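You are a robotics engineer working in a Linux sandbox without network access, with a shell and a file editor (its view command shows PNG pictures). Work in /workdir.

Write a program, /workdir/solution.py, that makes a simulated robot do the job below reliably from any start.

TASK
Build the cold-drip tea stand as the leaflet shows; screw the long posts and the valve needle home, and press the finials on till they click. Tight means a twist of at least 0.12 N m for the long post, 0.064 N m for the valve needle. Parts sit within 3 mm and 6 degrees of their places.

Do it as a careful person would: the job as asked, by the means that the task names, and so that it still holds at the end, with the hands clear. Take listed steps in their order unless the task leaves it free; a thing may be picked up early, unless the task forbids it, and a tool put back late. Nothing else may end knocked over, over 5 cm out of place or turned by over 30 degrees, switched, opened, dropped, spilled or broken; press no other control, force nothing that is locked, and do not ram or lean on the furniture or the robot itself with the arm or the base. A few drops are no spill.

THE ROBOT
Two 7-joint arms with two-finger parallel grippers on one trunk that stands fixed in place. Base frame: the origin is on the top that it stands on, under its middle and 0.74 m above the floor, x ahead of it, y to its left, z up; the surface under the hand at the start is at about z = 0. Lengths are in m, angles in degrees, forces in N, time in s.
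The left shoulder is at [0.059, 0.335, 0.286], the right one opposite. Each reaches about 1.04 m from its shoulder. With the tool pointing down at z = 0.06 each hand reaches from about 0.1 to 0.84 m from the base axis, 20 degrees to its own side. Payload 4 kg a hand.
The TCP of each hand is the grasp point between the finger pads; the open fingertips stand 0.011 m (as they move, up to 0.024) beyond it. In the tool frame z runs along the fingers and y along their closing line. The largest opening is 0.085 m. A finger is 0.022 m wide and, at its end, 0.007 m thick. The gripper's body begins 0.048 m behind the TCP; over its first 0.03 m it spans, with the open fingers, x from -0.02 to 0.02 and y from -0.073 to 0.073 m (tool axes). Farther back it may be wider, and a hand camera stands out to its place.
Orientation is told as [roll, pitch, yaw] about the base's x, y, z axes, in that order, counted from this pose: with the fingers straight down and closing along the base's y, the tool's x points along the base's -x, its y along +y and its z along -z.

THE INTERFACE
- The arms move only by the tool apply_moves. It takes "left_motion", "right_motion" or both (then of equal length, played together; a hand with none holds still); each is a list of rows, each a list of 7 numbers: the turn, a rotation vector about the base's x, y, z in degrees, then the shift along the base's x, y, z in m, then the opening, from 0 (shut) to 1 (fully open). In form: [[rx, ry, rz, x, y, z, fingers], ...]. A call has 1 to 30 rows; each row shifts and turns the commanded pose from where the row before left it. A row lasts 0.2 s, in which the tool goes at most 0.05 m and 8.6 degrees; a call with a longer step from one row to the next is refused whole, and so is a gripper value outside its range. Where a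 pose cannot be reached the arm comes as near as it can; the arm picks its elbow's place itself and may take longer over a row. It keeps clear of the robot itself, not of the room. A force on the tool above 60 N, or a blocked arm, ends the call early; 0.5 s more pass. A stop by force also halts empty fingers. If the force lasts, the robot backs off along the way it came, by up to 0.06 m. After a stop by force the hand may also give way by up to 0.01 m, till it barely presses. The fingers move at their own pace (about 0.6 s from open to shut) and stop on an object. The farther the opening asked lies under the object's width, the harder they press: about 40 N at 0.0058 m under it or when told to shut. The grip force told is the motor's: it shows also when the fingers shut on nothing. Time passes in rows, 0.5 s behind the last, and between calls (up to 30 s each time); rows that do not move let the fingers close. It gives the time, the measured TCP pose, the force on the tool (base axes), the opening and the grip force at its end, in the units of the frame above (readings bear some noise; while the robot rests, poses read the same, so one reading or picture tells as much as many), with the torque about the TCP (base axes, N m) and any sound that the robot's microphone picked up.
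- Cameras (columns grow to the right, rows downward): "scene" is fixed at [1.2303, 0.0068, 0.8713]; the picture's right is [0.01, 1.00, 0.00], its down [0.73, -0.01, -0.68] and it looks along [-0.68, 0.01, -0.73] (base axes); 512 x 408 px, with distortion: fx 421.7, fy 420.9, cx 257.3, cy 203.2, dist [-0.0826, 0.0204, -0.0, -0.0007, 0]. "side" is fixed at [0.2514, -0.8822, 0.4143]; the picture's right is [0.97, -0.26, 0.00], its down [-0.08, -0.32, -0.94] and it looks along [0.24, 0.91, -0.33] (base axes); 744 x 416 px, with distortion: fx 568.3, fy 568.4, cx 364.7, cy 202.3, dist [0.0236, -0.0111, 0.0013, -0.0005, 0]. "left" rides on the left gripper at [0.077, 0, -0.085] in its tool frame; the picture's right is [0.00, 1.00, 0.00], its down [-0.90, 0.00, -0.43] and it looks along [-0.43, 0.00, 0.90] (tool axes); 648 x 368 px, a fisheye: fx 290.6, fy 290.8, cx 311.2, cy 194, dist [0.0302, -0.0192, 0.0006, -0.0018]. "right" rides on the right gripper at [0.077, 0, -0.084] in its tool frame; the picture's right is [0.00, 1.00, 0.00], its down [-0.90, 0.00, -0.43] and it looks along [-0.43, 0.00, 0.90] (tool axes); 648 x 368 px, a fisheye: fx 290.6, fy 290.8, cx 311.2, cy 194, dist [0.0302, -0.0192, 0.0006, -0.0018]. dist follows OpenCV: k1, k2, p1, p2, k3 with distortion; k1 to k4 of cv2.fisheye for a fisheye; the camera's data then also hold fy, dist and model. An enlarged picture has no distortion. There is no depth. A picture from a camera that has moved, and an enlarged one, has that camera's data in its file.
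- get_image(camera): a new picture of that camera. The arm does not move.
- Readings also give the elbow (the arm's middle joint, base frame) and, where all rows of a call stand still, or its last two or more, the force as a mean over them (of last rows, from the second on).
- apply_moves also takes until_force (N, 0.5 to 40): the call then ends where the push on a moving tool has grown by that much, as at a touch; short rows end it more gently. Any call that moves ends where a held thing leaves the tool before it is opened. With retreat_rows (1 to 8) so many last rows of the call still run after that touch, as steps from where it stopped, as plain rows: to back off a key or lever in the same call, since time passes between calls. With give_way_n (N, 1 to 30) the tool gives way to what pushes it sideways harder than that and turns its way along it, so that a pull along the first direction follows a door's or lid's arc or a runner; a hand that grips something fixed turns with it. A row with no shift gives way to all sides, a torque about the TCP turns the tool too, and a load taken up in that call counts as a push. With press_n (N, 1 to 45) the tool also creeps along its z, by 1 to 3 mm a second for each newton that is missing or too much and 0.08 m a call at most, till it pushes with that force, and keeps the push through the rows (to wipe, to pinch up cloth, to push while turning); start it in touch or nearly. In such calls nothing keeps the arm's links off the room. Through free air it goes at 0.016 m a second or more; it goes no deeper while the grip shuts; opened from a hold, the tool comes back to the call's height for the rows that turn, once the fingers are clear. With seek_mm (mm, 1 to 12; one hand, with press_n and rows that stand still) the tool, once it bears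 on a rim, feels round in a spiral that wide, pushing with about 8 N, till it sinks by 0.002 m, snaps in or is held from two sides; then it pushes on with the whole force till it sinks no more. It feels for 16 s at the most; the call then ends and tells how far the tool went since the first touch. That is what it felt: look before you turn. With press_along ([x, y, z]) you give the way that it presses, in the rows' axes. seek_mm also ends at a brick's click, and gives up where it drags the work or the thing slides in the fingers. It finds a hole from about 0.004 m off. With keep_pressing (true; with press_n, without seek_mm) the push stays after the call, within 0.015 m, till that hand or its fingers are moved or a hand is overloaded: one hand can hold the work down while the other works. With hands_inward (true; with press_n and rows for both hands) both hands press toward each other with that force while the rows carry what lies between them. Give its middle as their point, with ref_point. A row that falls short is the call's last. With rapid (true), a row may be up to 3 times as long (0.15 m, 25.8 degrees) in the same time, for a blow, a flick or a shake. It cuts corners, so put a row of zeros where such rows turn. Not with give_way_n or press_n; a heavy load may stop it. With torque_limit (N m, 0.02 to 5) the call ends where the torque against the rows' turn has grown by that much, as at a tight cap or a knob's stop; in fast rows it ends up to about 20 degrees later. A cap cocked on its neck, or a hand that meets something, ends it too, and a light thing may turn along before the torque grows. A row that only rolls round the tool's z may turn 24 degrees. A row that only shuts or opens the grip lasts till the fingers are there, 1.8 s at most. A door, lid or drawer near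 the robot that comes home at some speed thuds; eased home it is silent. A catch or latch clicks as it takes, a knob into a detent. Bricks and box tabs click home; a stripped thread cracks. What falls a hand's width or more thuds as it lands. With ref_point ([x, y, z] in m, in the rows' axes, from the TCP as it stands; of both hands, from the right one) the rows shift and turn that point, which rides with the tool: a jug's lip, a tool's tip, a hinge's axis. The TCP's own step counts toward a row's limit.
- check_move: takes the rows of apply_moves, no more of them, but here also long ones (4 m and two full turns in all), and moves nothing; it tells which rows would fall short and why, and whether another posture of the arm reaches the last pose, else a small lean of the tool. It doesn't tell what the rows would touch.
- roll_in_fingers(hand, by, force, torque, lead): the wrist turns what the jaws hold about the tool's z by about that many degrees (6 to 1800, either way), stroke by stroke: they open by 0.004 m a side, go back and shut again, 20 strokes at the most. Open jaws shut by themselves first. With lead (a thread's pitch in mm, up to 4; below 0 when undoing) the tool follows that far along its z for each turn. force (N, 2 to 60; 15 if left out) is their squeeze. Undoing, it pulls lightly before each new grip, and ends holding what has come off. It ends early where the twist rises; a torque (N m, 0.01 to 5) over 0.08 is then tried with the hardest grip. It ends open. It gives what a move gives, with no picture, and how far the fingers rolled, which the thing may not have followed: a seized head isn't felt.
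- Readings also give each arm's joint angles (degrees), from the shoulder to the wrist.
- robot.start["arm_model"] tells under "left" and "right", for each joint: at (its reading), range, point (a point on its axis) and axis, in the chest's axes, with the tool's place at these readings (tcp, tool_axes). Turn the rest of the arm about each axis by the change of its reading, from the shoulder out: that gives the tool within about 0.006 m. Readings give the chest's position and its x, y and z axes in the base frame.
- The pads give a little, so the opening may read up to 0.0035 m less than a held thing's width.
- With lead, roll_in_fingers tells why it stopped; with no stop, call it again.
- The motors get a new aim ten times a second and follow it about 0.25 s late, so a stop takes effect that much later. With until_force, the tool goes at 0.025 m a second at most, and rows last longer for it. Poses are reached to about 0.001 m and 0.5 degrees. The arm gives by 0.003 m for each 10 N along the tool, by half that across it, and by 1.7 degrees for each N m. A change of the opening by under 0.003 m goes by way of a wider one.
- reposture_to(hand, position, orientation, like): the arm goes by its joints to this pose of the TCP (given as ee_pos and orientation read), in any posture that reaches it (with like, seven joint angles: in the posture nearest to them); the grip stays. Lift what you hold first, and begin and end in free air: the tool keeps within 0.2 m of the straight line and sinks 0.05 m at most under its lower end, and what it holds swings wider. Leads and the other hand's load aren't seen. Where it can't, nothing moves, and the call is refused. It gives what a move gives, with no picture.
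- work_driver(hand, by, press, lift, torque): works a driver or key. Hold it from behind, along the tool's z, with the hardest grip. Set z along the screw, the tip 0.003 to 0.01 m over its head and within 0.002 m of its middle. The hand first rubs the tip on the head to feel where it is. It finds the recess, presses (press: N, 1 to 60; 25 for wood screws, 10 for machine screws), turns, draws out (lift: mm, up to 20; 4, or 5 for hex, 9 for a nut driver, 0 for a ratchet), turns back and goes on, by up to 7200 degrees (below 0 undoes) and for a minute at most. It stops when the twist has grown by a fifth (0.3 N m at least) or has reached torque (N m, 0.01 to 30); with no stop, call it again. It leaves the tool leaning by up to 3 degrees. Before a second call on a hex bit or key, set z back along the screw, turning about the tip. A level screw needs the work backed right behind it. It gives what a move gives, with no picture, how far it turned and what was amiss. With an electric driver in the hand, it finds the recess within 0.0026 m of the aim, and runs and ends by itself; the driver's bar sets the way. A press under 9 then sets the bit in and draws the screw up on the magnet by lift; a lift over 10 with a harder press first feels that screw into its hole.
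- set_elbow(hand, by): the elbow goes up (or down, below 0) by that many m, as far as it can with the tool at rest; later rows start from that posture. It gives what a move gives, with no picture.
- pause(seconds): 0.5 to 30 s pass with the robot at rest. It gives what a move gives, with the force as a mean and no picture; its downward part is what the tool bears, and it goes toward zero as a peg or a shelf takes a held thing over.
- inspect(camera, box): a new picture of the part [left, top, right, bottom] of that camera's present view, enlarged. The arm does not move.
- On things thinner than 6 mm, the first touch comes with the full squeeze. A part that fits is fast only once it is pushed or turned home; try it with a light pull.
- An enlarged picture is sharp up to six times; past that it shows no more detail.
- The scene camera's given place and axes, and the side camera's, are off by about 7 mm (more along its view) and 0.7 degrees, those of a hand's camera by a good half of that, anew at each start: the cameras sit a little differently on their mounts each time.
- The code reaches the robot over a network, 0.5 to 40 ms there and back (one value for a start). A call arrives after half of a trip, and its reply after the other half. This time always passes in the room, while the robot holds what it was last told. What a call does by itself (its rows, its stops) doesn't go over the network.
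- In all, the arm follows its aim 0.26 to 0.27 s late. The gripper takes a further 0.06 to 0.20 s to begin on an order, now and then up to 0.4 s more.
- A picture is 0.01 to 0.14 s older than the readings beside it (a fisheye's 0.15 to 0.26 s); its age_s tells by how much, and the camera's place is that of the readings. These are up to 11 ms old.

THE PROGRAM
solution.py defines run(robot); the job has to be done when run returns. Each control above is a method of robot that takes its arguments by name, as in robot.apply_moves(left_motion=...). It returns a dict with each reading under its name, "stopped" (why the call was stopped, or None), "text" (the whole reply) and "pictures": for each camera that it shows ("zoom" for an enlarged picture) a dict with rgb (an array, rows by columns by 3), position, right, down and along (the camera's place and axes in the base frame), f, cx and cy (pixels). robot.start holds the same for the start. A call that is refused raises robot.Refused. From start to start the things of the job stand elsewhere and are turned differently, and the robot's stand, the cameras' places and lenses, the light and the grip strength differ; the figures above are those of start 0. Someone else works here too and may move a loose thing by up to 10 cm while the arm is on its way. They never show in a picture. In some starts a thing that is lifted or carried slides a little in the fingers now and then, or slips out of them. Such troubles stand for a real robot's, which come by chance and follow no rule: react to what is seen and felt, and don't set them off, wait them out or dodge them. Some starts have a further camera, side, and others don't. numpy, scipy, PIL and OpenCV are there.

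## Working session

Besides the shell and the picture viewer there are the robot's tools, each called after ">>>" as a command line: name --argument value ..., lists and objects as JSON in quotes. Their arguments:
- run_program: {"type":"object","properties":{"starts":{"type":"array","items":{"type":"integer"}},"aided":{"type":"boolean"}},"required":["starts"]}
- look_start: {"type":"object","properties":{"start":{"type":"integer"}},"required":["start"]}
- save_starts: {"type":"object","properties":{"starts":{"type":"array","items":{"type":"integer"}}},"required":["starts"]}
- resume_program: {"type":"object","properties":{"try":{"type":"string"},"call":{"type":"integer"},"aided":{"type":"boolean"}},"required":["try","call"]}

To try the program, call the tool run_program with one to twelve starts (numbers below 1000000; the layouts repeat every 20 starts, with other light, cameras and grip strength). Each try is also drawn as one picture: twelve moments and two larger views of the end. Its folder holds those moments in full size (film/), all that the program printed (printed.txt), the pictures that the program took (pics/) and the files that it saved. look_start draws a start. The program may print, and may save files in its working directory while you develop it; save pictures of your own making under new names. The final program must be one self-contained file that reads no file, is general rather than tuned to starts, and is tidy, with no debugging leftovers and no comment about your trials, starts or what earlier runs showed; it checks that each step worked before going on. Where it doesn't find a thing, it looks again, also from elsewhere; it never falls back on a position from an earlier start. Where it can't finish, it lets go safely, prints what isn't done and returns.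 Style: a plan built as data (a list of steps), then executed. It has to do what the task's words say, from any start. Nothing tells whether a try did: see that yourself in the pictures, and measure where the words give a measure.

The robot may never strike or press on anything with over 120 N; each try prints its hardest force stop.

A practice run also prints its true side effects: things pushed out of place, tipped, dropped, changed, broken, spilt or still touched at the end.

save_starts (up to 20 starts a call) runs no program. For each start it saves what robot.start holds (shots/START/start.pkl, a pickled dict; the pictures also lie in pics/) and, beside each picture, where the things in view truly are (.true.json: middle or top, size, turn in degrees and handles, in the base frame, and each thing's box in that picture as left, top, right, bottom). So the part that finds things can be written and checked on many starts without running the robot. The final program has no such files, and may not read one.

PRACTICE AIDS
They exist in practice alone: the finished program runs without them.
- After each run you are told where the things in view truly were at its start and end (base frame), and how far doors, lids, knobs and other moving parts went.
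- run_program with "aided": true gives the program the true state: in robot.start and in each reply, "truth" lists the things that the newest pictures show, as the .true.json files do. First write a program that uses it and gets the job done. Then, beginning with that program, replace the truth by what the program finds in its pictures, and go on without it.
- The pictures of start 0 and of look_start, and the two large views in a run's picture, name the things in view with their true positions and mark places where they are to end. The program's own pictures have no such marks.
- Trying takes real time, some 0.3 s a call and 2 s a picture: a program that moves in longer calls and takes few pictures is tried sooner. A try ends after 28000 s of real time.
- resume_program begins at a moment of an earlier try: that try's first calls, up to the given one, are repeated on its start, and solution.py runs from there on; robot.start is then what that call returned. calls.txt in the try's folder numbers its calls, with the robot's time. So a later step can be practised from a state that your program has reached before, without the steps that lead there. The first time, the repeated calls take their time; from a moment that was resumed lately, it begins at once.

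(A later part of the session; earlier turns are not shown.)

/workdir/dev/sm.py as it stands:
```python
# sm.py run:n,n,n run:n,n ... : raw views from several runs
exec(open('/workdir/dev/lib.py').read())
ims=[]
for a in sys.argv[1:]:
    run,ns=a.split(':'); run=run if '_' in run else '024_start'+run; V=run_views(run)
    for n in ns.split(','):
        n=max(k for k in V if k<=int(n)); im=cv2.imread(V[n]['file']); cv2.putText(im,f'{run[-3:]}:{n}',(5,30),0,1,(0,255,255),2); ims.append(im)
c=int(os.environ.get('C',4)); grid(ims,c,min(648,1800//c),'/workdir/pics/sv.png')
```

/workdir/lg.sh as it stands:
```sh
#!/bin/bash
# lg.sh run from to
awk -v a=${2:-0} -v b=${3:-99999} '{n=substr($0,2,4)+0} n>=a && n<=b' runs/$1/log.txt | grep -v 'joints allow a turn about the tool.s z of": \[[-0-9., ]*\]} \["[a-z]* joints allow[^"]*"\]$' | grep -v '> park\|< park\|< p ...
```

>>> run_program --starts '[280,281,283,284,286,287,289,250,291,292,294,296]' --aided true

```text
start 280: the program ran to its end; ended at 1028 s after 553 calls; force stops 0; side effects: none; picture: runs/025_start280/film.png
truly, at the start (base frame, m): stand plinth middle [0.484, 0.053, 0.024], turned 45.0 degrees; cork coaster middle [0.803, 0.095, 0.016], turned 104.0 degrees; white beaker middle [0.549, -0.103, 0.042], turned 164.0 degrees; stand shelf middle [0.371, -0.18, 0.025], turned 45.0 degrees; short post middle [0.173, -0.102, 0.054], turned 109.0 degrees; stand shelf middle [0.433, -0.243, 0.025], turned 45.0 degrees; short post middle [0.419, 0.131, 0.054], turned 158.0 degrees; green dripper middle [0.555, 0.209, 0.035], turned 45.0 degrees; leaf strainer middle [0.795, 0.308, 0.023], turned 106.0 degrees; red spreader middle [0.673, 0.055, 0.022], turned -132.0 degrees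; water tank middle [0.658, 0.209, 0.048], turned -144.0 degrees; tank lid middle [0.724, 0.386, 0.008], turned 56.0 degrees; long post middle [0.202, -0.131, 0.07], turned 45.0 degrees; brass finial middle [0.132, -0.158, 0.01], turned 173.0 degrees; long post middle [0.251, -0.081, 0.07], turned 45.0 degrees; brass finial middle [0.256, -0.181, 0.02], turned -144.0 degrees
truly, at the end (base frame, m): stand plinth middle [0.485, 0.053, 0.024], turned 45.0 degrees; cork coaster middle [0.485, 0.052, 0.032], turned 19.0 degrees; white beaker middle [0.484, 0.053, 0.07], turned 168.0 degrees; stand shelf middle [0.485, 0.053, 0.131], turned 45.0 degrees; short post middle [0.539, 0.106, 0.18], turned 108.0 degrees; stand shelf middle [0.485, 0.053, 0.211], turned 45.0 degrees; short post middle [0.432, 0.0, 0.18], turned 156.0 degrees; green dripper middle [0.485, 0.053, 0.137], turned 40.0 degrees; leaf strainer middle [0.485, 0.053, 0.149], turned 72.0 degrees; red spreader middle [0.485, 0.053, 0.177], turned -133.0 degrees; water tank middle [0.486, 0.052, 0.245], turned -146.0 degrees; tank lid middle [0.486, 0.053, 0.284], turned 48.0 degrees; long post middle [0.432, 0.0, 0.086], turned 96.0 degrees; brass finial middle [0.539, 0.106, 0.226], turned 172.0 degrees; long post middle [0.539, 0.106, 0.086], turned 57.0 degrees; brass finial middle [0.432, 0.0, 0.226], turned -136.0 degrees
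[230] shelf: it was let fall
[550] The stand is built.
clock 1028 calls 553 cpu 110 mem 199

start 281: the program ran to its end; ended at 2096 s after 1194 calls; force stops 0; side effects: none; picture: runs/025_start281/film.png
truly, at the start (base frame, m): stand plinth middle [0.484, 0.053, 0.024], turned 45.0 degrees; cork coaster middle [0.634, -0.042, 0.016], turned 113.0 degrees; white beaker middle [0.583, -0.11, 0.042], turned -121.0 degrees; stand shelf middle [0.371, -0.18, 0.025], turned 45.0 degrees; short post middle [0.124, -0.12, 0.044], turned 170.0 degrees; stand shelf middle [0.433, -0.243, 0.025], turned 45.0 degrees; short post middle [0.379, 0.172, 0.03], turned -136.0 degrees; green dripper middle [0.719, 0.09, 0.035], turned 171.0 degrees; leaf strainer middle [0.585, 0.37, 0.023], turned 146.0 degrees; red spreader middle [0.674, 0.291, 0.022], turned 86.0 degrees; water tank middle [0.794, 0.166, 0.048], turned 114.0 degrees; tank lid middle [0.821, 0.288, 0.008], turned -52.0 degrees; long post middle [0.202, -0.131, 0.07], turned 45.0 degrees; brass finial middle [0.272, -0.334, 0.011], turned 137.0 degrees; long post middle [0.251, -0.081, 0.07], turned 45.0 degrees; brass finial middle [0.552, -0.182, 0.02], turned -115.0 degrees
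truly, at the end (base frame, m): stand plinth middle [0.484, 0.053, 0.024], turned 44.0 degrees; cork coaster middle [0.484, 0.054, 0.032], turned 93.0 degrees; white beaker middle [0.485, 0.053, 0.07], turned -84.0 degrees; stand shelf middle [0.484, 0.054, 0.131], turned 45.0 degrees; short post middle [0.43, 0.001, 0.18], turned 166.0 degrees; stand shelf middle [0.484, 0.052, 0.211], turned 44.0 degrees; short post middle [0.538, 0.105, 0.18], turned -105.0 degrees; green dripper middle [0.485, 0.055, 0.137], turned 165.0 degrees; leaf strainer middle [0.485, 0.056, 0.149], turned 154.0 degrees; red spreader middle [0.485, 0.056, 0.177], turned 85.0 degrees; water tank middle [0.485, 0.052, 0.245], turned 106.0 degrees; tank lid middle [0.484, 0.052, 0.284], turned -70.0 degrees; long post middle [0.537, 0.106, 0.086], turned 50.0 degrees; brass finial middle [0.538, 0.105, 0.226], turned -168.0 degrees; long post middle [0.43, 0.001, 0.086], turned 40.0 degrees; brass finial middle [0.43, 0.001, 0.226], turned -146.0 degrees
[87] long post: it was let fall
[234] coaster: it was let fall
[340] coaster: it does not sit in its place
[414] shelf: it was let fall
[518] shelf: it does not sit in its place
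[830] finial: it was let fall
[890] finial: the fingers met something
[968] needle: it was let fall
[1017] needle: it slipped out of the fingers
[1040] needle: it does not sit in its place
[1179] lid: the stand was not seen in its place
[1191] The stand is built.
clock 2096 calls 1194 cpu 357 mem 470

start 283: the program ran to its end; ended at 2196 s after 1233 calls; force stops 0; side effects: none; picture: runs/025_start283/film.png
truly, at the start (base frame, m): stand plinth middle [0.403, 0.027, 0.024], turned 36.0 degrees; cork coaster middle [0.742, 0.151, 0.016], turned 135.0 degrees; white beaker middle [0.48, -0.08, 0.042], turned -165.0 degrees; stand shelf middle [0.371, -0.18, 0.025], turned 45.0 degrees; short post middle [0.158, -0.076, 0.044], turned 111.0 degrees; stand shelf middle [0.433, -0.243, 0.025], turned 45.0 degrees; short post middle [0.626, -0.139, 0.044], turned 169.0 degrees; green dripper middle [0.815, 0.281, 0.029], turned -152.0 degrees; leaf strainer middle [0.577, 0.358, 0.023], turned 9.0 degrees; red spreader middle [0.687, 0.262, 0.022], turned 30.0 degrees; water tank middle [0.82, 0.105, 0.048], turned -162.0 degrees; tank lid middle [0.769, 0.354, 0.008], turned 24.0 degrees; long post middle [0.202, -0.131, 0.07], turned 45.0 degrees; brass finial middle [0.272, -0.17, 0.02], turned 81.0 degrees; long post middle [0.251, -0.081, 0.07], turned 45.0 degrees; brass finial middle [0.511, -0.011, 0.02], turned 59.0 degrees
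truly, at the end (base frame, m): stand plinth middle [0.404, 0.028, 0.024], turned 35.0 degrees; cork coaster middle [0.404, 0.028, 0.032], turned -172.0 degrees; white beaker middle [0.404, 0.027, 0.07], turned -165.0 degrees; stand shelf middle [0.404, 0.027, 0.211], turned 36.0 degrees; short post middle [0.343, -0.016, 0.18], turned 113.0 degrees; stand shelf middle [0.404, 0.028, 0.131], turned 36.0 degrees; short post middle [0.466, 0.071, 0.18], turned 153.0 degrees; green dripper middle [0.405, 0.028, 0.137], turned 59.0 degrees; leaf strainer middle [0.405, 0.028, 0.149], turned -7.0 degrees; red spreader middle [0.405, 0.028, 0.177], turned 40.0 degrees; water tank middle [0.404, 0.027, 0.245], turned -165.0 degrees; tank lid middle [0.404, 0.027, 0.284], turned 22.0 degrees; long post middle [0.343, -0.016, 0.086], turned 28.0 degrees; brass finial middle [0.466, 0.071, 0.226], turned 74.0 degrees; long post middle [0.465, 0.071, 0.086], turned 50.0 degrees; brass finial middle [0.343, -0.016, 0.226], turned 52.0 degrees
[139] long post: it was let fall
[235] long post: it does not sit in its place
[337] long post: it does not sit in its place
[432] long post: it does not sit in its place
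[471] long post: the fingers did not close on it
[674] dripper: it was let fall
[745] strainer: it was let fall
[814] spreader: it was let fall
[887] short post: it was let fall
[969] short post: it does not sit in its place
[1230] The stand is built.
clock 2196 calls 1233 cpu 450 mem 237

start 284: the program ran to its end; ended at 1231 s after 678 calls; force stops 0; side effects: none; picture: runs/025_start284/film.png
truly, at the start (base frame, m): stand plinth middle [0.505, 0.127, 0.024], turned -144.0 degrees; cork coaster middle [0.716, 0.256, 0.016], turned -57.0 degrees; white beaker middle [0.59, 0.008, 0.042], turned -111.0 degrees; stand shelf middle [0.371, -0.18, 0.025], turned 45.0 degrees; short post middle [0.149, -0.207, 0.011], turned -45.0 degrees; stand shelf middle [0.433, -0.243, 0.025], turned 45.0 degrees; short post middle [0.581, -0.178, 0.044], turned 67.0 degrees; green dripper middle [0.769, 0.358, 0.025], turned -17.0 degrees; leaf strainer middle [0.663, 0.053, 0.033], turned -142.0 degrees; red spreader middle [0.576, 0.37, 0.012], turned -91.0 degrees; water tank middle [0.807, 0.151, 0.048], turned 1.0 degrees; tank lid middle [0.689, -0.064, 0.016], turned 74.0 degrees; long post middle [0.202, -0.131, 0.07], turned 45.0 degrees; brass finial middle [0.171, -0.051, 0.01], turned 37.0 degrees; long post middle [0.251, -0.081, 0.07], turned 45.0 degrees; brass finial middle [0.142, -0.103, 0.01], turned 161.0 degrees
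truly, at the end (base frame, m): stand plinth middle [0.506, 0.127, 0.024], turned -144.0 degrees; cork coaster middle [0.506, 0.127, 0.032], turned -64.0 degrees; white beaker middle [0.506, 0.127, 0.07], turned -114.0 degrees; stand shelf middle [0.506, 0.127, 0.131], turned 36.0 degrees; short post middle [0.445, 0.083, 0.18], turned 139.0 degrees; stand shelf middle [0.507, 0.127, 0.211], turned 36.0 degrees; short post middle [0.567, 0.17, 0.18], turned 63.0 degrees; green dripper middle [0.506, 0.127, 0.137], turned -15.0 degrees; leaf strainer middle [0.505, 0.126, 0.149], turned -145.0 degrees; red spreader middle [0.504, 0.127, 0.177], turned -102.0 degrees; water tank middle [0.507, 0.128, 0.245], turned 3.0 degrees; tank lid middle [0.506, 0.128, 0.284], turned -174.0 degrees; long post middle [0.445, 0.083, 0.086], turned 50.0 degrees; brass finial middle [0.445, 0.083, 0.226], turned 39.0 degrees; long post middle [0.567, 0.171, 0.086], turned 49.0 degrees; brass finial middle [0.567, 0.17, 0.226], turned 166.0 degrees
[190] coaster: it was let fall
[375] short post: it was let fall
[543] needle: it was let fall
[663] lid: the stand was not seen in its place
[675] The stand is built.
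clock 1231 calls 678 cpu 152 mem 421

start 286: the program ran to its end; ended at 1467 s after 785 calls; force stops 0; side effects: none; picture: runs/025_start286/film.png
truly, at the start (base frame, m): stand plinth middle [0.513, 0.166, 0.024], turned -143.0 degrees; cork coaster middle [0.721, 0.158, 0.016], turned -134.0 degrees; white beaker middle [0.516, -0.105, 0.042], turned -110.0 degrees; stand shelf middle [0.371, -0.18, 0.025], turned 45.0 degrees; short post middle [0.247, -0.311, 0.011], turned -46.0 degrees; stand shelf middle [0.433, -0.243, 0.025], turned 45.0 degrees; short post middle [0.105, -0.072, 0.011], turned -136.0 degrees; green dripper middle [0.626, 0.405, 0.025], turned 94.0 degrees; leaf strainer middle [0.68, 0.053, 0.033], turned 169.0 degrees; red spreader middle [0.573, 0.343, 0.012], turned -121.0 degrees; water tank middle [0.892, 0.266, 0.027], turned 131.0 degrees; tank lid middle [0.737, -0.011, 0.017], turned -34.0 degrees; long post middle [0.202, -0.131, 0.07], turned 45.0 degrees; brass finial middle [0.328, -0.064, 0.02], turned 30.0 degrees; long post middle [0.251, -0.081, 0.07], turned 45.0 degrees; brass finial middle [0.397, -0.072, 0.02], turned 119.0 degrees
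truly, at the end (base frame, m): stand plinth middle [0.514, 0.166, 0.024], turned -143.0 degrees; cork coaster middle [0.515, 0.167, 0.032], turned -161.0 degrees; white beaker middle [0.514, 0.166, 0.07], turned -117.0 degrees; stand shelf middle [0.514, 0.165, 0.131], turned 37.0 degrees; short post middle [0.574, 0.211, 0.18], turned -173.0 degrees; stand shelf middle [0.514, 0.166, 0.211], turned 37.0 degrees; short post middle [0.454, 0.121, 0.18], turned -170.0 degrees; green dripper middle [0.514, 0.166, 0.137], turned 6.0 degrees; leaf strainer middle [0.514, 0.166, 0.149], turned 162.0 degrees; red spreader middle [0.515, 0.166, 0.177], turned -119.0 degrees; water tank middle [0.892, 0.266, 0.027], turned 131.0 degrees; tank lid middle [0.737, -0.011, 0.018], turned -34.0 degrees; long post middle [0.454, 0.121, 0.086], turned 106.0 degrees; brass finial middle [0.574, 0.211, 0.226], turned 23.0 degrees; long post middle [0.574, 0.211, 0.086], turned 56.0 degrees; brass finial middle [0.397, -0.072, 0.02], turned 119.0 degrees
[294] dripper: it was let fall
[549] shelf: it was let fall
[716] finial: no hand can take it
[727] finial: no hand can take it
[739] finial: no hand can take it
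[750] finial: no hand can take it
[762] finial: no hand can take it
[773] finial: no hand can take it
[785] finial: no hand can take it
[785] Not done: finial, tank, needle, lid
clock 1467 calls 785 cpu 252 mem 317

start 287: the program ran to its end; ended at 1567 s after 988 calls; force stops 0; side effects: drip dripper on the floor; picture: runs/025_start287/film.png
truly, at the start (base frame, m): stand plinth middle [0.702, 0.019, 0.024], turned 41.0 degrees; cork coaster middle [0.585, -0.161, 0.016], turned 134.0 degrees; white beaker middle [0.42, 0.086, 0.042], turned -15.0 degrees; stand shelf middle [0.371, -0.18, 0.025], turned 45.0 degrees; short post middle [0.583, 0.068, 0.054], turned 100.0 degrees; stand shelf middle [0.433, -0.243, 0.025], turned 45.0 degrees; short post middle [0.375, -0.045, 0.054], turned 117.0 degrees; green dripper middle [0.624, 0.402, 0.025], turned -161.0 degrees; leaf strainer middle [0.75, 0.365, 0.023], turned -108.0 degrees; red spreader middle [0.592, 0.237, 0.022], turned 20.0 degrees; water tank middle [0.669, 0.197, 0.048], turned 126.0 degrees; tank lid middle [0.831, 0.258, 0.014], turned -161.0 degrees; long post middle [0.202, -0.131, 0.07], turned 45.0 degrees; brass finial middle [0.121, -0.173, 0.01], turned -88.0 degrees; long post middle [0.251, -0.081, 0.07], turned 45.0 degrees; brass finial middle [0.109, -0.109, 0.01], turned 34.0 degrees
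truly, at the end (base frame, m): stand plinth middle [0.562, 0.051, 0.024], turned 40.0 degrees; cork coaster middle [0.563, 0.051, 0.032], turned -171.0 degrees; white beaker middle [0.574, 0.046, 0.07], turned -19.0 degrees; stand shelf middle [0.563, 0.051, 0.131], turned 41.0 degrees; short post middle [0.391, 0.02, 0.054], turned 53.0 degrees; stand shelf middle [0.433, -0.243, 0.025], turned 45.0 degrees; short post middle [0.375, -0.045, 0.054], turned 117.0 degrees; green dripper middle [1.278, 0.561, -0.713], turned 48.0 degrees; leaf strainer middle [0.753, 0.365, 0.023], turned -110.0 degrees; red spreader middle [0.593, 0.237, 0.022], turned 18.0 degrees; water tank middle [0.669, 0.197, 0.048], turned 126.0 degrees; tank lid middle [0.831, 0.258, 0.014], turned -161.0 degrees; long post middle [0.505, 0.003, 0.086], turned 50.0 degrees; brass finial middle [0.121, -0.173, 0.01], turned -88.0 degrees; long post middle [0.62, 0.099, 0.086], turned 47.0 degrees; brass finial middle [0.109, -0.109, 0.01], turned 34.0 degrees
[222] coaster: it was let fall
[301] shelf: it was let fall
[413] shelf: it does not sit in its place
[455] dripper: it was let fall
[539] dripper: it does not sit in its place
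[633] dripper: it does not sit in its place
[716] dripper: it does not sit in its place
[819] dripper: it does not sit in its place
[903] dripper: it does not sit in its place
[985] dripper: it does not sit in its place
[985] Not done: dripper, strainer, spreader, short post, short post, shelf, finial, finial, tank, needle, lid
clock 1567 calls 988 cpu 269 mem 229

start 289: the program ran to its end; ended at 1311 s after 664 calls; force stops 0; side effects: none; picture: runs/025_start289/film.png
truly, at the start (base frame, m): stand plinth middle [0.484, 0.053, 0.024], turned 45.0 degrees; cork coaster middle [0.775, 0.03, 0.016], turned 35.0 degrees; white beaker middle [0.582, -0.138, 0.042], turned 77.0 degrees; stand shelf middle [0.371, -0.18, 0.025], turned 45.0 degrees; short post middle [0.244, -0.292, 0.011], turned 134.0 degrees; stand shelf middle [0.433, -0.243, 0.025], turned 45.0 degrees; short post middle [0.378, -0.025, 0.054], turned 164.0 degrees; green dripper middle [0.639, 0.175, 0.035], turned 7.0 degrees; leaf strainer middle [0.419, 0.124, 0.033], turned 130.0 degrees; red spreader middle [0.769, 0.341, 0.012], turned 118.0 degrees; water tank middle [0.602, -0.002, 0.048], turned -142.0 degrees; tank lid middle [0.819, 0.165, 0.018], turned -17.0 degrees; long post middle [0.202, -0.131, 0.07], turned 45.0 degrees; brass finial middle [0.153, -0.211, 0.01], turned -51.0 degrees; long post middle [0.251, -0.081, 0.07], turned 45.0 degrees; brass finial middle [0.465, -0.098, 0.02], turned -134.0 degrees
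truly, at the end (base frame, m): stand plinth middle [0.485, 0.053, 0.024], turned 46.0 degrees; cork coaster middle [0.485, 0.053, 0.032], turned -8.0 degrees; white beaker middle [0.486, 0.053, 0.07], turned 112.0 degrees; stand shelf middle [0.485, 0.053, 0.211], turned 45.0 degrees; short post middle [0.433, -0.001, 0.18], turned -30.0 degrees; stand shelf middle [0.486, 0.054, 0.131], turned 45.0 degrees; short post middle [0.538, 0.106, 0.18], turned 132.0 degrees; green dripper middle [0.485, 0.054, 0.137], turned 9.0 degrees; leaf strainer middle [0.485, 0.054, 0.149], turned 112.0 degrees; red spreader middle [0.485, 0.054, 0.177], turned 110.0 degrees; water tank middle [0.486, 0.053, 0.245], turned -144.0 degrees; tank lid middle [0.819, 0.165, 0.018], turned -17.0 degrees; long post middle [0.433, -0.001, 0.086], turned 83.0 degrees; brass finial middle [0.433, -0.001, 0.226], turned -56.0 degrees; long post middle [0.538, 0.106, 0.086], turned 58.0 degrees; brass finial middle [0.538, 0.106, 0.226], turned -135.0 degrees
[433] shelf: it was let fall
[570] needle: it was let fall
[603] needle: no hand can take it
[615] needle: no hand can take it
[627] needle: no hand can take it
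[640] needle: no hand can take it
[652] needle: no hand can take it
[664] needle: no hand can take it
[664] Not done: needle, lid
clock 1311 calls 664 cpu 247 mem 195

start 250: the program ran to its end; ended at 1314 s after 716 calls; force stops 0; side effects: none; picture: runs/025_start250/film.png
truly, at the start (base frame, m): stand plinth middle [0.484, 0.053, 0.024], turned 45.0 degrees; cork coaster middle [0.74, 0.11, 0.016], turned -78.0 degrees; white beaker middle [0.605, -0.118, 0.042], turned -162.0 degrees; stand shelf middle [0.371, -0.18, 0.025], turned 45.0 degrees; short post middle [0.129, -0.197, 0.011], turned -42.0 degrees; stand shelf middle [0.433, -0.243, 0.025], turned 45.0 degrees; short post middle [0.477, 0.177, 0.054], turned 28.0 degrees; green dripper middle [0.565, 0.346, 0.025], turned 110.0 degrees; leaf strainer middle [0.653, -0.038, 0.033], turned -85.0 degrees; red spreader middle [0.68, 0.36, 0.022], turned 130.0 degrees; water tank middle [0.687, 0.258, 0.048], turned -96.0 degrees; tank lid middle [0.777, 0.332, 0.008], turned 101.0 degrees; long post middle [0.202, -0.131, 0.07], turned 45.0 degrees; brass finial middle [0.405, -0.066, 0.02], turned -131.0 degrees; long post middle [0.251, -0.081, 0.07], turned 45.0 degrees; brass finial middle [0.578, 0.001, 0.02], turned 111.0 degrees
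truly, at the end (base frame, m): stand plinth middle [0.484, 0.053, 0.024], turned 45.0 degrees; cork coaster middle [0.484, 0.053, 0.032], turned -74.0 degrees; white beaker middle [0.484, 0.053, 0.07], turned -133.0 degrees; stand shelf middle [0.484, 0.054, 0.211], turned 45.0 degrees; short post middle [0.431, 0.0, 0.18], turned -55.0 degrees; stand shelf middle [0.485, 0.053, 0.131], turned 45.0 degrees; short post middle [0.537, 0.106, 0.18], turned 33.0 degrees; green dripper middle [0.485, 0.053, 0.137], turned 107.0 degrees; leaf strainer middle [0.485, 0.055, 0.149], turned -90.0 degrees; red spreader middle [0.485, 0.055, 0.177], turned 131.0 degrees; water tank middle [0.484, 0.056, 0.245], turned -93.0 degrees; tank lid middle [0.484, 0.055, 0.284], turned 91.0 degrees; long post middle [0.431, 0.0, 0.086], turned 54.0 degrees; brass finial middle [0.537, 0.106, 0.226], turned -175.0 degrees; long post middle [0.537, 0.106, 0.086], turned 62.0 degrees; brass finial middle [0.431, 0.0, 0.226], turned 108.0 degrees
[520] needle: it was let fall
[614] needle: the fingers met something
[622] needle: the fingers did not close on it
[713] The stand is built.
clock 1314 calls 716 cpu 171 mem 198

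start 291: the program ran to its end; ended at 715 s after 272 calls; force stops 0; side effects: none; picture: runs/025_start291/film.png
truly, at the start (base frame, m): stand plinth middle [0.484, 0.053, 0.024], turned 45.0 degrees; cork coaster middle [0.598, 0.008, 0.016], turned -142.0 degrees; white beaker middle [0.736, -0.029, 0.038], turned -148.0 degrees; stand shelf middle [0.371, -0.18, 0.025], turned 45.0 degrees; short post middle [0.392, -0.065, 0.054], turned 7.0 degrees; stand shelf middle [0.433, -0.243, 0.025], turned 45.0 degrees; short post middle [0.533, -0.069, 0.054], turned -78.0 degrees; green dripper middle [0.555, 0.209, 0.035], turned 45.0 degrees; leaf strainer middle [0.684, 0.339, 0.033], turned -7.0 degrees; red spreader middle [0.815, 0.057, 0.017], turned 73.0 degrees; water tank middle [0.668, 0.068, 0.048], turned 59.0 degrees; tank lid middle [0.858, 0.139, 0.018], turned -99.0 degrees; long post middle [0.202, -0.131, 0.07], turned 45.0 degrees; brass finial middle [0.125, -0.079, 0.01], turned 132.0 degrees; long post middle [0.251, -0.081, 0.07], turned 45.0 degrees; brass finial middle [0.307, -0.168, 0.02], turned -138.0 degrees
truly, at the end (base frame, m): stand plinth middle [0.485, 0.053, 0.024], turned 46.0 degrees; cork coaster middle [0.598, 0.008, 0.016], turned -142.0 degrees; white beaker middle [0.736, -0.029, 0.038], turned -148.0 degrees; stand shelf middle [0.371, -0.18, 0.025], turned 45.0 degrees; short post middle [0.392, -0.065, 0.054], turned 7.0 degrees; stand shelf middle [0.433, -0.243, 0.025], turned 45.0 degrees; short post middle [0.533, -0.069, 0.054], turned -78.0 degrees; green dripper middle [0.555, 0.209, 0.035], turned 45.0 degrees; leaf strainer middle [0.684, 0.339, 0.033], turned -7.0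 degrees; red spreader middle [0.815, 0.057, 0.017], turned 73.0 degrees; water tank middle [0.668, 0.068, 0.048], turned 59.0 degrees; tank lid middle [0.858, 0.139, 0.018], turned -99.0 degrees; long post middle [0.537, 0.107, 0.086], turned 44.0 degrees; brass finial middle [0.125, -0.079, 0.01], turned 132.0 degrees; long post middle [0.37, 0.14, 0.011], turned -39.0 degrees; brass finial middle [0.307, -0.168, 0.02], turned -138.0 degrees
[97] long post: it was let fall
[130] long post: no hand can take it
[193] long post: no hand can take it
[206] long post: no hand can take it
[220] long post: no hand can take it
[233] long post: no hand can take it
[246] long post: no hand can take it
[259] long post: no hand can take it
[272] long post: no hand can take it
[272] Not done: long post, coaster, beaker, shelf, dripper, strainer, spreader, short post, short post, shelf, finial, finial, tank, needle, lid
clock 714 calls 272 cpu 269 mem 214

start 292: the program ran to its end; ended at 1258 s after 686 calls; force stops 0; side effects: none; picture: runs/025_start292/film.png
truly, at the start (base frame, m): stand plinth middle [0.455, 0.03, 0.024], turned 90.0 degrees; cork coaster middle [0.562, 0.084, 0.016], turned -155.0 degrees; white beaker middle [0.674, -0.071, 0.042], turned 164.0 degrees; stand shelf middle [0.54, -0.215, 0.025], turned 90.0 degrees; short post middle [0.338, -0.281, 0.054], turned -100.0 degrees; stand shelf middle [0.628, -0.215, 0.025], turned 90.0 degrees; short post middle [0.689, -0.171, 0.044], turned 137.0 degrees; green dripper middle [0.302, 0.376, 0.025], turned -99.0 degrees; leaf strainer middle [0.64, 0.193, 0.033], turned -104.0 degrees; red spreader middle [0.416, 0.186, 0.022], turned -80.0 degrees; water tank middle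 [0.534, 0.444, 0.038], turned 61.0 degrees; tank lid middle [0.389, 0.322, 0.018], turned -61.0 degrees; long post middle [0.385, -0.3, 0.07], turned 90.0 degrees; brass finial middle [0.687, -0.285, 0.01], turned -49.0 degrees; long post middle [0.385, -0.23, 0.07], turned 90.0 degrees; brass finial middle [0.444, -0.315, 0.02], turned -144.0 degrees
truly, at the end (base frame, m): stand plinth middle [0.455, 0.03, 0.024], turned 90.0 degrees; cork coaster middle [0.456, 0.03, 0.032], turned -122.0 degrees; white beaker middle [0.455, 0.03, 0.07], turned 129.0 degrees; stand shelf middle [0.455, 0.031, 0.211], turned 90.0 degrees; short post middle [0.455, 0.105, 0.18], turned -106.0 degrees; stand shelf middle [0.455, 0.031, 0.131], turned -90.0 degrees; short post middle [0.456, -0.045, 0.18], turned 138.0 degrees; green dripper middle [0.454, 0.03, 0.137], turned -104.0 degrees; leaf strainer middle [0.455, 0.03, 0.149], turned -96.0 degrees; red spreader middle [0.456, 0.03, 0.177], turned -83.0 degrees; water tank middle [0.455, 0.031, 0.245], turned 57.0 degrees; tank lid middle [0.389, 0.322, 0.018], turned -61.0 degrees; long post middle [0.456, -0.045, 0.086], turned 105.0 degrees; brass finial middle [0.456, -0.045, 0.226], turned -48.0 degrees; long post middle [0.455, 0.105, 0.086], turned 60.0 degrees; brass finial middle [0.455, 0.105, 0.226], turned -109.0 degrees
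[88] long post: it was let fall
[333] strainer: the fingers did not close on it
[536] needle: it was let fall
[620] needle: it does not sit in its place
[633] needle: the fingers did not close on it
[646] needle: no hand can take it
[657] needle: no hand can take it
[674] needle: the fingers did not close on it
[686] needle: no hand can take it
[686] Not done: needle, lid
clock 1258 calls 686 cpu 211 mem 229

start 294: the program ran to its end; ended at 1323 s after 758 calls; force stops 0; side effects: none; picture: runs/025_start294/film.png
truly, at the start (base frame, m): stand plinth middle [0.477, 0.032, 0.024], turned -143.0 degrees; cork coaster middle [0.704, 0.006, 0.016], turned 143.0 degrees; white beaker middle [0.615, 0.133, 0.042], turned 120.0 degrees; stand shelf middle [0.371, -0.18, 0.025], turned 45.0 degrees; short post middle [0.141, -0.079, 0.044], turned 87.0 degrees; stand shelf middle [0.433, -0.243, 0.025], turned 45.0 degrees; short post middle [0.496, -0.274, 0.044], turned -173.0 degrees; green dripper middle [0.733, 0.28, 0.035], turned -145.0 degrees; leaf strainer middle [0.783, 0.096, 0.033], turned 123.0 degrees; red spreader middle [0.647, 0.354, 0.022], turned 42.0 degrees; water tank middle [0.554, 0.256, 0.048], turned 56.0 degrees; tank lid middle [0.859, 0.179, 0.018], turned 98.0 degrees; long post middle [0.202, -0.131, 0.07], turned 45.0 degrees; brass finial middle [0.221, -0.056, 0.02], turned 30.0 degrees; long post middle [0.251, -0.081, 0.07], turned 45.0 degrees; brass finial middle [0.42, 0.154, 0.02], turned -47.0 degrees
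truly, at the end (base frame, m): stand plinth middle [0.477, 0.031, 0.024], turned -142.0 degrees; cork coaster middle [0.477, 0.031, 0.032], turned 156.0 degrees; white beaker middle [0.478, 0.03, 0.07], turned 129.0 degrees; stand shelf middle [0.478, 0.031, 0.131], turned 38.0 degrees; short post middle [0.537, 0.077, 0.18], turned 43.0 degrees; stand shelf middle [0.477, 0.032, 0.211], turned 38.0 degrees; short post middle [0.418, -0.015, 0.18], turned -149.0 degrees; green dripper middle [0.478, 0.032, 0.137], turned -150.0 degrees; leaf strainer middle [0.477, 0.031, 0.149], turned 116.0 degrees; red spreader middle [0.477, 0.03, 0.177], turned 39.0 degrees; water tank middle [0.477, 0.031, 0.245], turned 56.0 degrees; tank lid middle [0.478, 0.031, 0.284], turned 88.0 degrees; long post middle [0.418, -0.014, 0.086], turned 49.0 degrees; brass finial middle [0.418, -0.015, 0.226], turned 63.0 degrees; long post middle [0.537, 0.077, 0.086], turned 67.0 degrees; brass finial middle [0.537, 0.077, 0.226], turned -50.0 degrees
[292] spreader: it was let fall
[352] short post: it was let fall
[431] short post: it was let fall
[541] finial: it was let fall
[647] needle: it was let fall
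[755] The stand is built.
clock 1323 calls 758 cpu 125 mem 217

start 296: the program ran to its end; ended at 1211 s after 692 calls; force stops 0; side effects: none; picture: runs/025_start296/film.png
truly, at the start (base frame, m): stand plinth middle [0.494, 0.061, 0.024], turned 45.0 degrees; cork coaster middle [0.625, -0.018, 0.016], turned -37.0 degrees; white beaker middle [0.568, -0.131, 0.042], turned -85.0 degrees; stand shelf middle [0.38, -0.171, 0.025], turned 45.0 degrees; short post middle [0.163, -0.17, 0.044], turned 132.0 degrees; stand shelf middle [0.442, -0.234, 0.025], turned 45.0 degrees; short post middle [0.275, -0.15, 0.054], turned 51.0 degrees; green dripper middle [0.551, 0.222, 0.035], turned -2.0 degrees; leaf strainer middle [0.634, 0.344, 0.033], turned -140.0 degrees; red spreader middle [0.862, 0.163, 0.022], turned -40.0 degrees; water tank middle [0.705, 0.301, 0.048], turned -65.0 degrees; tank lid middle [0.807, 0.064, 0.018], turned -175.0 degrees; long post middle [0.21, -0.121, 0.07], turned 45.0 degrees; brass finial middle [0.258, -0.01, 0.02], turned 41.0 degrees; long post middle [0.26, -0.072, 0.07], turned 45.0 degrees; brass finial middle [0.348, 0.053, 0.02], turned -30.0 degrees
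truly, at the end (base frame, m): stand plinth middle [0.495, 0.061, 0.024], turned 44.0 degrees; cork coaster middle [0.494, 0.061, 0.032], turned -43.0 degrees; white beaker middle [0.494, 0.061, 0.07], turned -75.0 degrees; stand shelf middle [0.495, 0.061, 0.131], turned 44.0 degrees; short post middle [0.548, 0.113, 0.18], turned 131.0 degrees; stand shelf middle [0.495, 0.06, 0.211], turned 44.0 degrees; short post middle [0.441, 0.008, 0.18], turned 57.0 degrees; green dripper middle [0.494, 0.061, 0.137], turned 140.0 degrees; leaf strainer middle [0.495, 0.06, 0.149], turned -142.0 degrees; red spreader middle [0.495, 0.061, 0.177], turned -33.0 degrees; water tank middle [0.496, 0.061, 0.245], turned -66.0 degrees; tank lid middle [0.497, 0.061, 0.284], turned -82.0 degrees; long post middle [0.441, 0.008, 0.086], turned 43.0 degrees; brass finial middle [0.548, 0.113, 0.226], turned 39.0 degrees; long post middle [0.548, 0.113, 0.086], turned 54.0 degrees; brass finial middle [0.441, 0.008, 0.226], turned 13.0 degrees
[207] beaker: it was let fall
[283] dripper: it was let fall
[530] needle: it was let fall
[579] needle: the stand was not seen in its place
[640] lid: it was let fall
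[690] The stand is built.
clock 1211 calls 692 cpu 125 mem 414
```

```bash
cd /workdir; for r in 286 289 291 292; do echo == $r; grep -n "SAY\|found \|DROPPED\|choose_grasp" runs/025_start$r/log.txt | cut -c1-190 | awk '/DROPPED/{c=0} {a[NR]=$0} END{for(i=1;i<=NR;i++) if (a[i] ~ /DROPPED/) l=i; for(i=l;i<=NR && i<l+16;i++) print a[i]}'; done; for r in 281 284 296; do echo == $r; grep -B14 "SAY.*stand was not seen" runs/025_start$r/log.txt | grep -v "apply" | cut -c1-150; done
```

```text
== 286
1127:[ 549 1025.4]       DROPPED shelf 0.54 (451.3,1.6,296.8 z=(0.001,-0.001,-1.000) h40.7)
1130:[ 549 1025.4]   SAY shelf: it was let fall
1244:[ 620 1119.4]           found tank(862.2,242.4,27.8 z=(0.754,0.657,-0.004) h-67.3)s0.49 tilt90
1337:[ 629 1143.8]           found shelf(446.2,-18.3,21.6 z=(0.090,0.080,0.993) h42.2)s0.77 tilt7
1339:[ 629 1143.8]     < choose_grasp [shelf(446.2,-18.3,21.6 z=(0.090,0.080,0.993) h42.2)s0.77] list7 [[0.000,(513.8,166.9,206.0 z=(0.000,-0.000,1.000) h37.2)],[0.000,(513.8,166.9,206.0 z=(
1415:[ 679 1228.2]           found finial(329.0,-63.6,10.0 z=(0.000,0.000,1.000) h-0.1)s0.82 tilt0
1417:[ 679 1228.2]     < choose_grasp [finial(329.0,-63.6,10.0 z=(0.000,0.000,1.000) h-0.1)s0.82] list7 list24 0.022 = [left,finial(329.0,-63.6,10.0 z=(0.000,0.000,1.000) h-0.1)s0.82,Grasp(t
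1486:[ 714 1282.9]           found finial(397.4,-71.9,10.0 z=(-0.000,-0.000,1.000) h-0.0)s0.87 tilt0
1488:[ 714 1282.9]     < choose_grasp [finial(397.4,-71.9,10.0 z=(-0.000,-0.000,1.000) h-0.0)s0.87] list7 list24 0.022 = None cpu2.0
1490:[ 714 1282.9]       < choose_grasp [finial(397.4,-71.9,10.0 z=(-0.000,-0.000,1.000) h-0.0)s0.87] list15 list192 0.040 = None cpu7.4
1494:[ 716 1299.4]   SAY finial: no hand can take it
1504:[ 725 1310.2]           found finial(398.1,-72.2,10.0 z=(-0.000,0.000,1.000) h-0.1)s0.87 tilt0
1506:[ 725 1310.2]     < choose_grasp [finial(398.1,-72.2,10.0 z=(-0.000,0.000,1.000) h-0.1)s0.87] list7 list24 0.022 = None cpu2.1
1508:[ 725 1310.2]       < choose_grasp [finial(398.1,-72.2,10.0 z=(-0.000,0.000,1.000) h-0.1)s0.87] list15 list192 0.040 = None cpu7.8
1512:[ 727 1326.7]   SAY finial: no hand can take it
1522:[ 736 1337.4]           found finial(398.4,-72.0,10.0 z=(-0.000,0.000,1.000) h-0.0)s0.83 tilt0
== 289
1057:[ 570 1020.7]       DROPPED needle 1.0 (444.2,51.4,394.9 z=(0.170,0.004,-0.985) h1.2)
1060:[ 570 1020.7]   SAY needle: it was let fall
1084:[ 600 1053.5]           found needle(448.6,205.6,2.8 z=(-0.714,-0.691,0.113) h-139.6)s0.74 tilt83
1089:[ 600 1053.5]     < choose_grasp [needle(448.6,205.6,2.8 z=(-0.714,-0.691,0.113) h-139.6)s0.74] [0] list24 0.080 = None cpu0.0
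1090:[ 600 1053.5]     < choose_grasp [needle(448.6,205.6,2.8 z=(-0.714,-0.691,0.113) h-139.6)s0.74] list15 list24 0.080 = None cpu0.3
1092:[ 600 1053.5]       < choose_grasp [needle(448.6,205.6,2.8 z=(-0.714,-0.691,0.113) h-139.6)s0.74] list10 list20 0.040 = None cpu1.0
1093:[ 600 1053.5]       < choose_grasp [needle(448.6,205.6,2.8 z=(-0.714,-0.691,0.113) h-139.6)s0.74] list10 list20 0.040 = None cpu0.7
1094:[ 600 1053.5]       < choose_grasp [needle(448.6,205.6,2.8 z=(-0.714,-0.691,0.113) h-139.6)s0.74] list10 list20 0.040 = None cpu0.4
1095:[ 600 1053.5]       < choose_grasp [needle(448.6,205.6,2.8 z=(-0.714,-0.691,0.113) h-139.6)s0.74] list10 list20 0.040 = None cpu0.2
1100:[ 603 1084.8]   SAY needle: no hand can take it
1111:[ 613 1101.5]           found needle(448.5,206.9,2.9 z=(-0.705,-0.700,0.114) h-135.2)s0.77 tilt83
1112:[ 613 1101.5]     < choose_grasp [needle(448.5,206.9,2.9 z=(-0.705,-0.700,0.114) h-135.2)s0.77] [0] list24 0.080 = None cpu0.0
1113:[ 613 1101.5]     < choose_grasp [needle(448.5,206.9,2.9 z=(-0.705,-0.700,0.114) h-135.2)s0.77] list15 list24 0.080 = None cpu0.3
1115:[ 613 1101.5]       < choose_grasp [needle(448.5,206.9,2.9 z=(-0.705,-0.700,0.114) h-135.2)s0.77] list10 list20 0.040 = None cpu1.1
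1116:[ 613 1101.5]       < choose_grasp [needle(448.5,206.9,2.9 z=(-0.705,-0.700,0.114) h-135.2)s0.77] list10 list20 0.040 = None cpu0.8
1117:[ 613 1101.5]       < choose_grasp [needle(448.5,206.9,2.9 z=(-0.705,-0.700,0.114) h-135.2)s0.77] list10 list20 0.040 = None cpu0.3
== 291
132:[  97  157.5]       DROPPED long post 0.47 (433.9,72.5,240.6 z=(0.005,0.008,-1.000) h-77.4)
135:[  97  157.5]   SAY long post: it was let fall
224:[ 126  188.2]           found long post(332.5,93.6,11.9 z=(0.624,0.781,0.002) h-38.5)s0.67 tilt90
244:[ 126  188.2]     < choose_grasp [long post(332.5,93.6,11.9 z=(0.624,0.781,0.002) h-38.5)s0.67] [0] list24 0.029 = None cpu0.0
245:[ 126  188.2]     < choose_grasp [long post(332.5,93.6,11.9 z=(0.624,0.781,0.002) h-38.5)s0.67] list7 list24 0.029 = None cpu0.0
247:[ 126  188.2]       < choose_grasp [long post(332.5,93.6,11.9 z=(0.624,0.781,0.002) h-38.5)s0.67] list15 list192 0.040 = None cpu8.3
248:[ 126  188.2]       < choose_grasp [long post(332.5,93.6,11.9 z=(0.624,0.781,0.002) h-38.5)s0.67] list10 list20 0.040 = None cpu2.1
249:[ 126  188.2]       < choose_grasp [long post(332.5,93.6,11.9 z=(0.624,0.781,0.002) h-38.5)s0.67] list10 list20 0.040 = None cpu2.2
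255:[ 130  226.9]   SAY long post: no hand can take it
257:[ 130  226.9]     < choose_grasp [long post(201.4,-129.3,10.0 z=(0.000,-0.000,1.000) h0.2)s0.67] [0] list24 0.029 = [left,long post(201.4,-129.3,10.0 z=(0.000,-0.000,1.000) h0.2)s0.67,Gr
417:[ 190  368.1]           found long post(333.2,92.5,12.8 z=(0.622,0.783,-0.014) h-39.2)s0.66 tilt91
419:[ 190  368.1]     < choose_grasp [long post(333.2,92.5,12.8 z=(0.622,0.783,-0.014) h-39.2)s0.66] [0] list24 0.029 = None cpu0.0
420:[ 190  368.1]     < choose_grasp [long post(333.2,92.5,12.8 z=(0.622,0.783,-0.014) h-39.2)s0.66] list7 list24 0.029 = None cpu0.0
422:[ 190  368.1]       < choose_grasp [long post(333.2,92.5,12.8 z=(0.622,0.783,-0.014) h-39.2)s0.66] list15 list192 0.040 = None cpu9.7
423:[ 190  368.1]       < choose_grasp [long post(333.2,92.5,12.8 z=(0.622,0.783,-0.014) h-39.2)s0.66] list10 list20 0.040 = None cpu2.2
424:[ 190  368.1]       < choose_grasp [long post(333.2,92.5,12.8 z=(0.622,0.783,-0.014) h-39.2)s0.66] list10 list20 0.040 = None cpu2.2
== 292
1142:[ 536  923.1]       DROPPED needle 0.88 (416.4,21.3,394.7 z=(-0.004,-0.006,-1.000) h15.7)
1145:[ 536  923.1]   SAY needle: it was let fall
1347:[ 620 1024.7]           found needle(410.2,34.2,22.3 z=(-0.072,-0.987,0.147) h-3.4)s0.52 tilt82
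1349:[ 620 1024.7]   SAY needle: it does not sit in its place
1351:[ 620 1024.7]     < choose_grasp [needle(410.2,34.2,22.3 z=(-0.072,-0.987,0.147) h-3.4)s0.52] [0] list24 0.080 = None cpu0.0
1352:[ 620 1024.7]     < choose_grasp [needle(410.2,34.2,22.3 z=(-0.072,-0.987,0.147) h-3.4)s0.52] list15 list24 0.080 = None cpu1.2
1354:[ 620 1024.7]       < choose_grasp [needle(410.2,34.2,22.3 z=(-0.072,-0.987,0.147) h-3.4)s0.52] list10 list20 0.040 = [right,needle(410.2,34.2,22.3 z=(-0.072,-0.987,0.147) h-3.4)s0.52,G
1363:[ 625 1053.6]     < choose_grasp [needle(411.5,31.4,22.4 z=(-0.062,-0.987,0.147) h-2.9)s0.52] [0] list24 0.080 = None cpu0.0
1364:[ 625 1053.6]     < choose_grasp [needle(411.5,31.4,22.4 z=(-0.062,-0.987,0.147) h-2.9)s0.52] list15 list24 0.080 = None cpu1.8
1366:[ 625 1053.6]       < choose_grasp [needle(411.5,31.4,22.4 z=(-0.062,-0.987,0.147) h-2.9)s0.52] list10 list20 0.040 = [right,needle(411.5,31.4,22.4 z=(-0.062,-0.987,0.147) h-2.9)s0.52,G
1380:[ 633 1071.6]   SAY needle: the fingers did not close on it
1484:[ 643 1088.7]           found needle(412.9,34.4,26.6 z=(-0.070,-0.992,0.105) h-3.4)s0.62 tilt84
1485:[ 643 1088.7]     < choose_grasp [needle(412.9,34.4,26.6 z=(-0.070,-0.992,0.105) h-3.4)s0.62] [0] list24 0.080 = None cpu0.0
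1486:[ 643 1088.7]     < choose_grasp [needle(412.9,34.4,26.6 z=(-0.070,-0.992,0.105) h-3.4)s0.62] list15 list24 0.080 = None cpu0.9
1488:[ 643 1088.7]       < choose_grasp [needle(412.9,34.4,26.6 z=(-0.070,-0.992,0.105) h-3.4)s0.62] list10 list20 0.040 = None cpu2.5
1489:[ 643 1088.7]       < choose_grasp [needle(412.9,34.4,26.6 z=(-0.070,-0.992,0.105) h-3.4)s0.62] list10 list20 0.040 = None cpu2.1
== 281
[1179 2045.0]         fit <genexpr> q0.27 d [ 1.  -0.7 -0.1] rot [ 0.  -0.   0.3]
[1179 2045.0]         fit <genexpr> q0.28 d [ 1.  -0.6 -0.1] rot [0.  0.  0.1]
[1179 2045.0]         fit <genexpr> q0.30 d [ 1.  -0.7 -0.1] rot [0.  0.  0.7]
[1179 2045.0]         fit <genexpr> q0.33 d [ 0.9 -0.6 -0.1] rot [0.  0.  1.6]
[1179 2045.0]         fit <genexpr> q0.51 d [0.7 0.1 0.1] rot [ 0.  -0.   0.1]
[1179 2045.0]         fit <genexpr> q0.36 d [ 0.8 -0.8 -0.1] rot [ 0.   0.  -1.9]
[1179 2045.0]         fit <genexpr> q0.29 d [ 0.8 -0.8 -0.1] rot [ 0.   0.  -0.9]
[1179 2045.0]         fit <genexpr> q0.29 d [ 0.9 -0.9 -0.1] rot [ 0.   0.  -0.1]
[1179 2045.0]         fit <genexpr> q0.30 d [ 0.9 -1.  -0.1] rot [ 0.   0.  -0.6]
[1179 2045.0]         fit <genexpr> q0.26 d [ 0.8 -1.  -0.1] rot [0.  0.  0.4]
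[1179 2045.0]         fit <genexpr> q0.27 d [ 0.8 -1.  -0.1] rot [0. 0. 1.]
[1179 2045.0]       < measure_stand TROUBLE the stand was not seen in its place
[1179 2045.0]     < measure_seat TROUBLE the stand was not seen in its place
[1179 2045.0]   < insert TROUBLE the stand was not seen in its place
[1179 2045.0]   SAY lid: the stand was not seen in its place
== 284
[ 663 1190.6]         fit <genexpr> q0.35 d [ 1.2  1.2 -0. ] rot [-0.   0.   0.5]
[ 663 1190.6]         fit <genexpr> q0.36 d [ 1.3  1.2 -0.1] rot [-0.   0.   0.5]
[ 663 1190.6]         fit <genexpr> q0.37 d [ 1.3  1.2 -0. ] rot [-0.   0.  -0.2]
[ 663 1190.6]         fit <genexpr> q0.42 d [ 1.1  0.9 -0. ] rot [-0.   0.   2.5]
[ 663 1190.6]         fit <genexpr> q0.69 d [ 1.1  1.2 -0.1] rot [-0.   0.  -0.3]
[ 663 1190.6]         fit <genexpr> q0.40 d [ 1.1  1.1 -0. ] rot [-0.   0.  -2.1]
[ 663 1190.6]         fit <genexpr> q0.35 d [ 1.1  1.  -0. ] rot [-0.  -0.   0.3]
[ 663 1190.6]         fit <genexpr> q0.34 d [ 1.1  0.9 -0. ] rot [-0.  -0.  -0.5]
[ 663 1190.6]         fit <genexpr> q0.32 d [ 1.1  1.  -0.1] rot [-0.   0.  -0.7]
[ 663 1190.6]         fit <genexpr> q0.30 d [ 1.1  1.  -0. ] rot [-0.  -0.   0.4]
[ 663 1190.6]         fit <genexpr> q0.33 d [ 1.2  1.1 -0. ] rot [-0.  -0.   0.3]
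[ 663 1190.6]       < measure_stand TROUBLE the stand was not seen in its place
[ 663 1190.6]     < measure_seat TROUBLE the stand was not seen in its place
[ 663 1190.6]   < insert TROUBLE the stand was not seen in its place
[ 663 1190.6]   SAY lid: the stand was not seen in its place
== 296
[ 579  974.7]         fit <genexpr> q0.39 d [-0.4 -0.4  0.1] rot [-0.   0.   0.3]
[ 579  974.7]         fit <genexpr> q0.23 d [ 0.4 -0.4 -0. ] rot [-0. -0.  1.]
[ 579  974.7]         fit <genexpr> q0.24 d [ 0.4 -0.6 -0. ] rot [-0.  -0.   0.2]
[ 579  974.7]         fit <genexpr> q0.32 d [ 0.2 -0.8 -0. ] rot [-0.  -0.   0.6]
[ 579  974.7]         fit <genexpr> q0.70 d [-0.4 -0.5  0.1] rot [0.  0.  0.1]
[ 579  974.7]         fit <genexpr> q0.45 d [-0.5 -0.6  0.1] rot [ 0.   0.  -1.7]
[ 579  974.7]         fit <genexpr> q0.23 d [ 0.4 -0.6 -0. ] rot [-0.  -0.  -0.3]
[ 579  974.7]         fit <genexpr> q0.23 d [ 0.7  0.5 -0. ] rot [-0.  -0.   0.3]
[ 579  974.7]         fit <genexpr> q0.36 d [-0.4 -0.7  0.2] rot [ 0.   0.  -0.5]
[ 579  974.7]         fit <genexpr> q0.35 d [-0.4 -0.8  0.2] rot [0.  0.  0.2]
[ 579  974.7]         fit <genexpr> q0.34 d [-0.4 -0.8  0.2] rot [0.  0.  0.5]
[ 579  974.7]       < measure_stand TROUBLE the stand was not seen in its place
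[ 579  974.7]     < measure_seat TROUBLE the stand was not seen in its place
[ 579  974.7]   < insert TROUBLE the stand was not seen in its place
[ 579  974.7]   SAY needle: the stand was not seen in its place
```

```bash
cd /workdir; python3 dev/sm.py 025_start286:714,711 025_start289:597,600 025_start291:123,126 025_start292:640,643 025_start281:1172 025_start284:656 025_start296:572 025_start287:413; for r in 281:1179 284:663 296:579; do W=170 ./lg.sh 025_start${r%:*} $((${r#*:}-12)) ${r#*:} | grep -v "genexpr\|apply" | head -12; done; grep -h "fit measure_stand" runs/02[1-5]_start*/log.txt | sed 's/.*measure_stand q\([0-9.]*\).*/\1/' | sort -n | awk '{a[NR]=$1} END{print NR, a[1],a[int(NR*.005)],a[int(NR*.01)],a[int(NR*.03)],a[int(NR*.1)],a[int(NR*.5)]}'
```

```text
[1170 2033.3] > insert job(st0 m0 t0)
[1173 2038.3] look left [483. 53. 307.] r110 dist157 f377
[1173 2038.3] fit trial q0.76 d [ 0.6 -0.3 -0.3] rot [-0.1 -0.3 -0. ]
[1173 2038.3] fit trial q0.76 d [0.1 0.1 0.5] rot [ 0.1 -0. 0. ]
[1173 2038.3] fit trial q0.76 d [ 0.6 -0.2 -0.3] rot [-0. -0.1 -0. ]
[1173 2038.3] held (-12.4,-0.4,30.3 z=(0.340,-0.002,-0.941) h179.8)
[1173 2038.3] truth tank lid [ 1.2 -0. 0.6] yaw -55.0 tilt 0 z [0.322, 0.339]
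[1173 2038.3] < hover left list24 0.046 = [(483.0,52.9,276.0 h-165.8),view1173]
[1173 2038.3] fit measure_stand q0.38 d [-0.5 0.9 0. ] rot [ 0. 0. -0.]
[1176 2041.8] look left [483. 53. 24.] r250 dist504 f549
[1179 2045.0] look left [483. 53. 24.] r250 dist503 f548
[1179 2045.0] < measure_seat TROUBLE the stand was not seen in its place
[ 654 1180.3] > insert job(st0 m0 t0)
[ 657 1184.4] look right [506. 127. 307.] r110 dist151 f370
[ 657 1184.4] fit trial q0.85 d [-0.3 -0.1 -0.4] rot [-0. 0. -0.]
[ 657 1184.4] held (-11.7,-0.3,29.5 z=(0.337,0.001,-0.941) h179.8)
[ 657 1184.4] truth tank lid [ 0.2 0. -0.5] yaw 126.0 tilt 1 z [0.32, 0.338]
[ 657 1184.4] < hover right list24 0.046 = [(505.9,127.0,276.0 h-159.1),view657]
[ 657 1184.4] fit measure_stand q0.39 d [-0.8 -0.3 0. ] rot [-0. -0. -0.]
[ 660 1187.6] look right [506. 127. 24.] r250 dist500 f548
[ 663 1190.6] look right [506. 127. 24.] r250 dist500 f549
[ 663 1190.6] < measure_seat TROUBLE the stand was not seen in its place
[ 663 1190.6] < insert TROUBLE the stand was not seen in its place
[ 663 1190.6] SAY lid: the stand was not seen in its place
[ 570 963.6] > insert job(st0 m0 t0)
[ 573 968.0] look left [495. 61. 306.] r110 dist215 f562
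[ 573 968.0] fit trial q0.58 d [ 0.8 -0.6 0.1] rot [-0.2 -0.2 -0.1]
[ 573 968.0] fit trial q0.52 d [ 1.2 -0.1 0. ] rot [-0.1 -0.1 -0.1]
[ 573 968.0] fit trial q0.55 d [ 1.3 -0.1 -0. ] rot [-0.1 -0.2 -0.1]
[ 573 968.0] fit trial q0.24 d [-0.5 -1.6 -0.2] rot [-0.6 0.4 -0.1]
[ 573 968.0] fit trial q0.32 d [-1. -0.5 -0. ] rot [-0.4 0.5 0. ]
[ 573 968.0] fit trial q0.66 d [ 0.8 -1.2 -0. ] rot [-0.3 -0.2 -0.3]
[ 573 968.0] fit trial q0.22 d [-0.1 -0.6 0. ] rot [-0.1 0. -0. ]
[ 573 968.0] fit trial q0.69 d [0.3 0.1 0.1] rot [ 0.1 -0.1 -0. ]
[ 573 968.0] fit trial q0.16 d [-0. 0. -0.] rot [ 0. 0. -0.]
[ 573 968.0] fit trial q0.58 d [-0.2 0. -0.1] rot [-0.1 0.1 0. ]
1646 0.26 0.38 0.43 0.54 0.64 0.82
```

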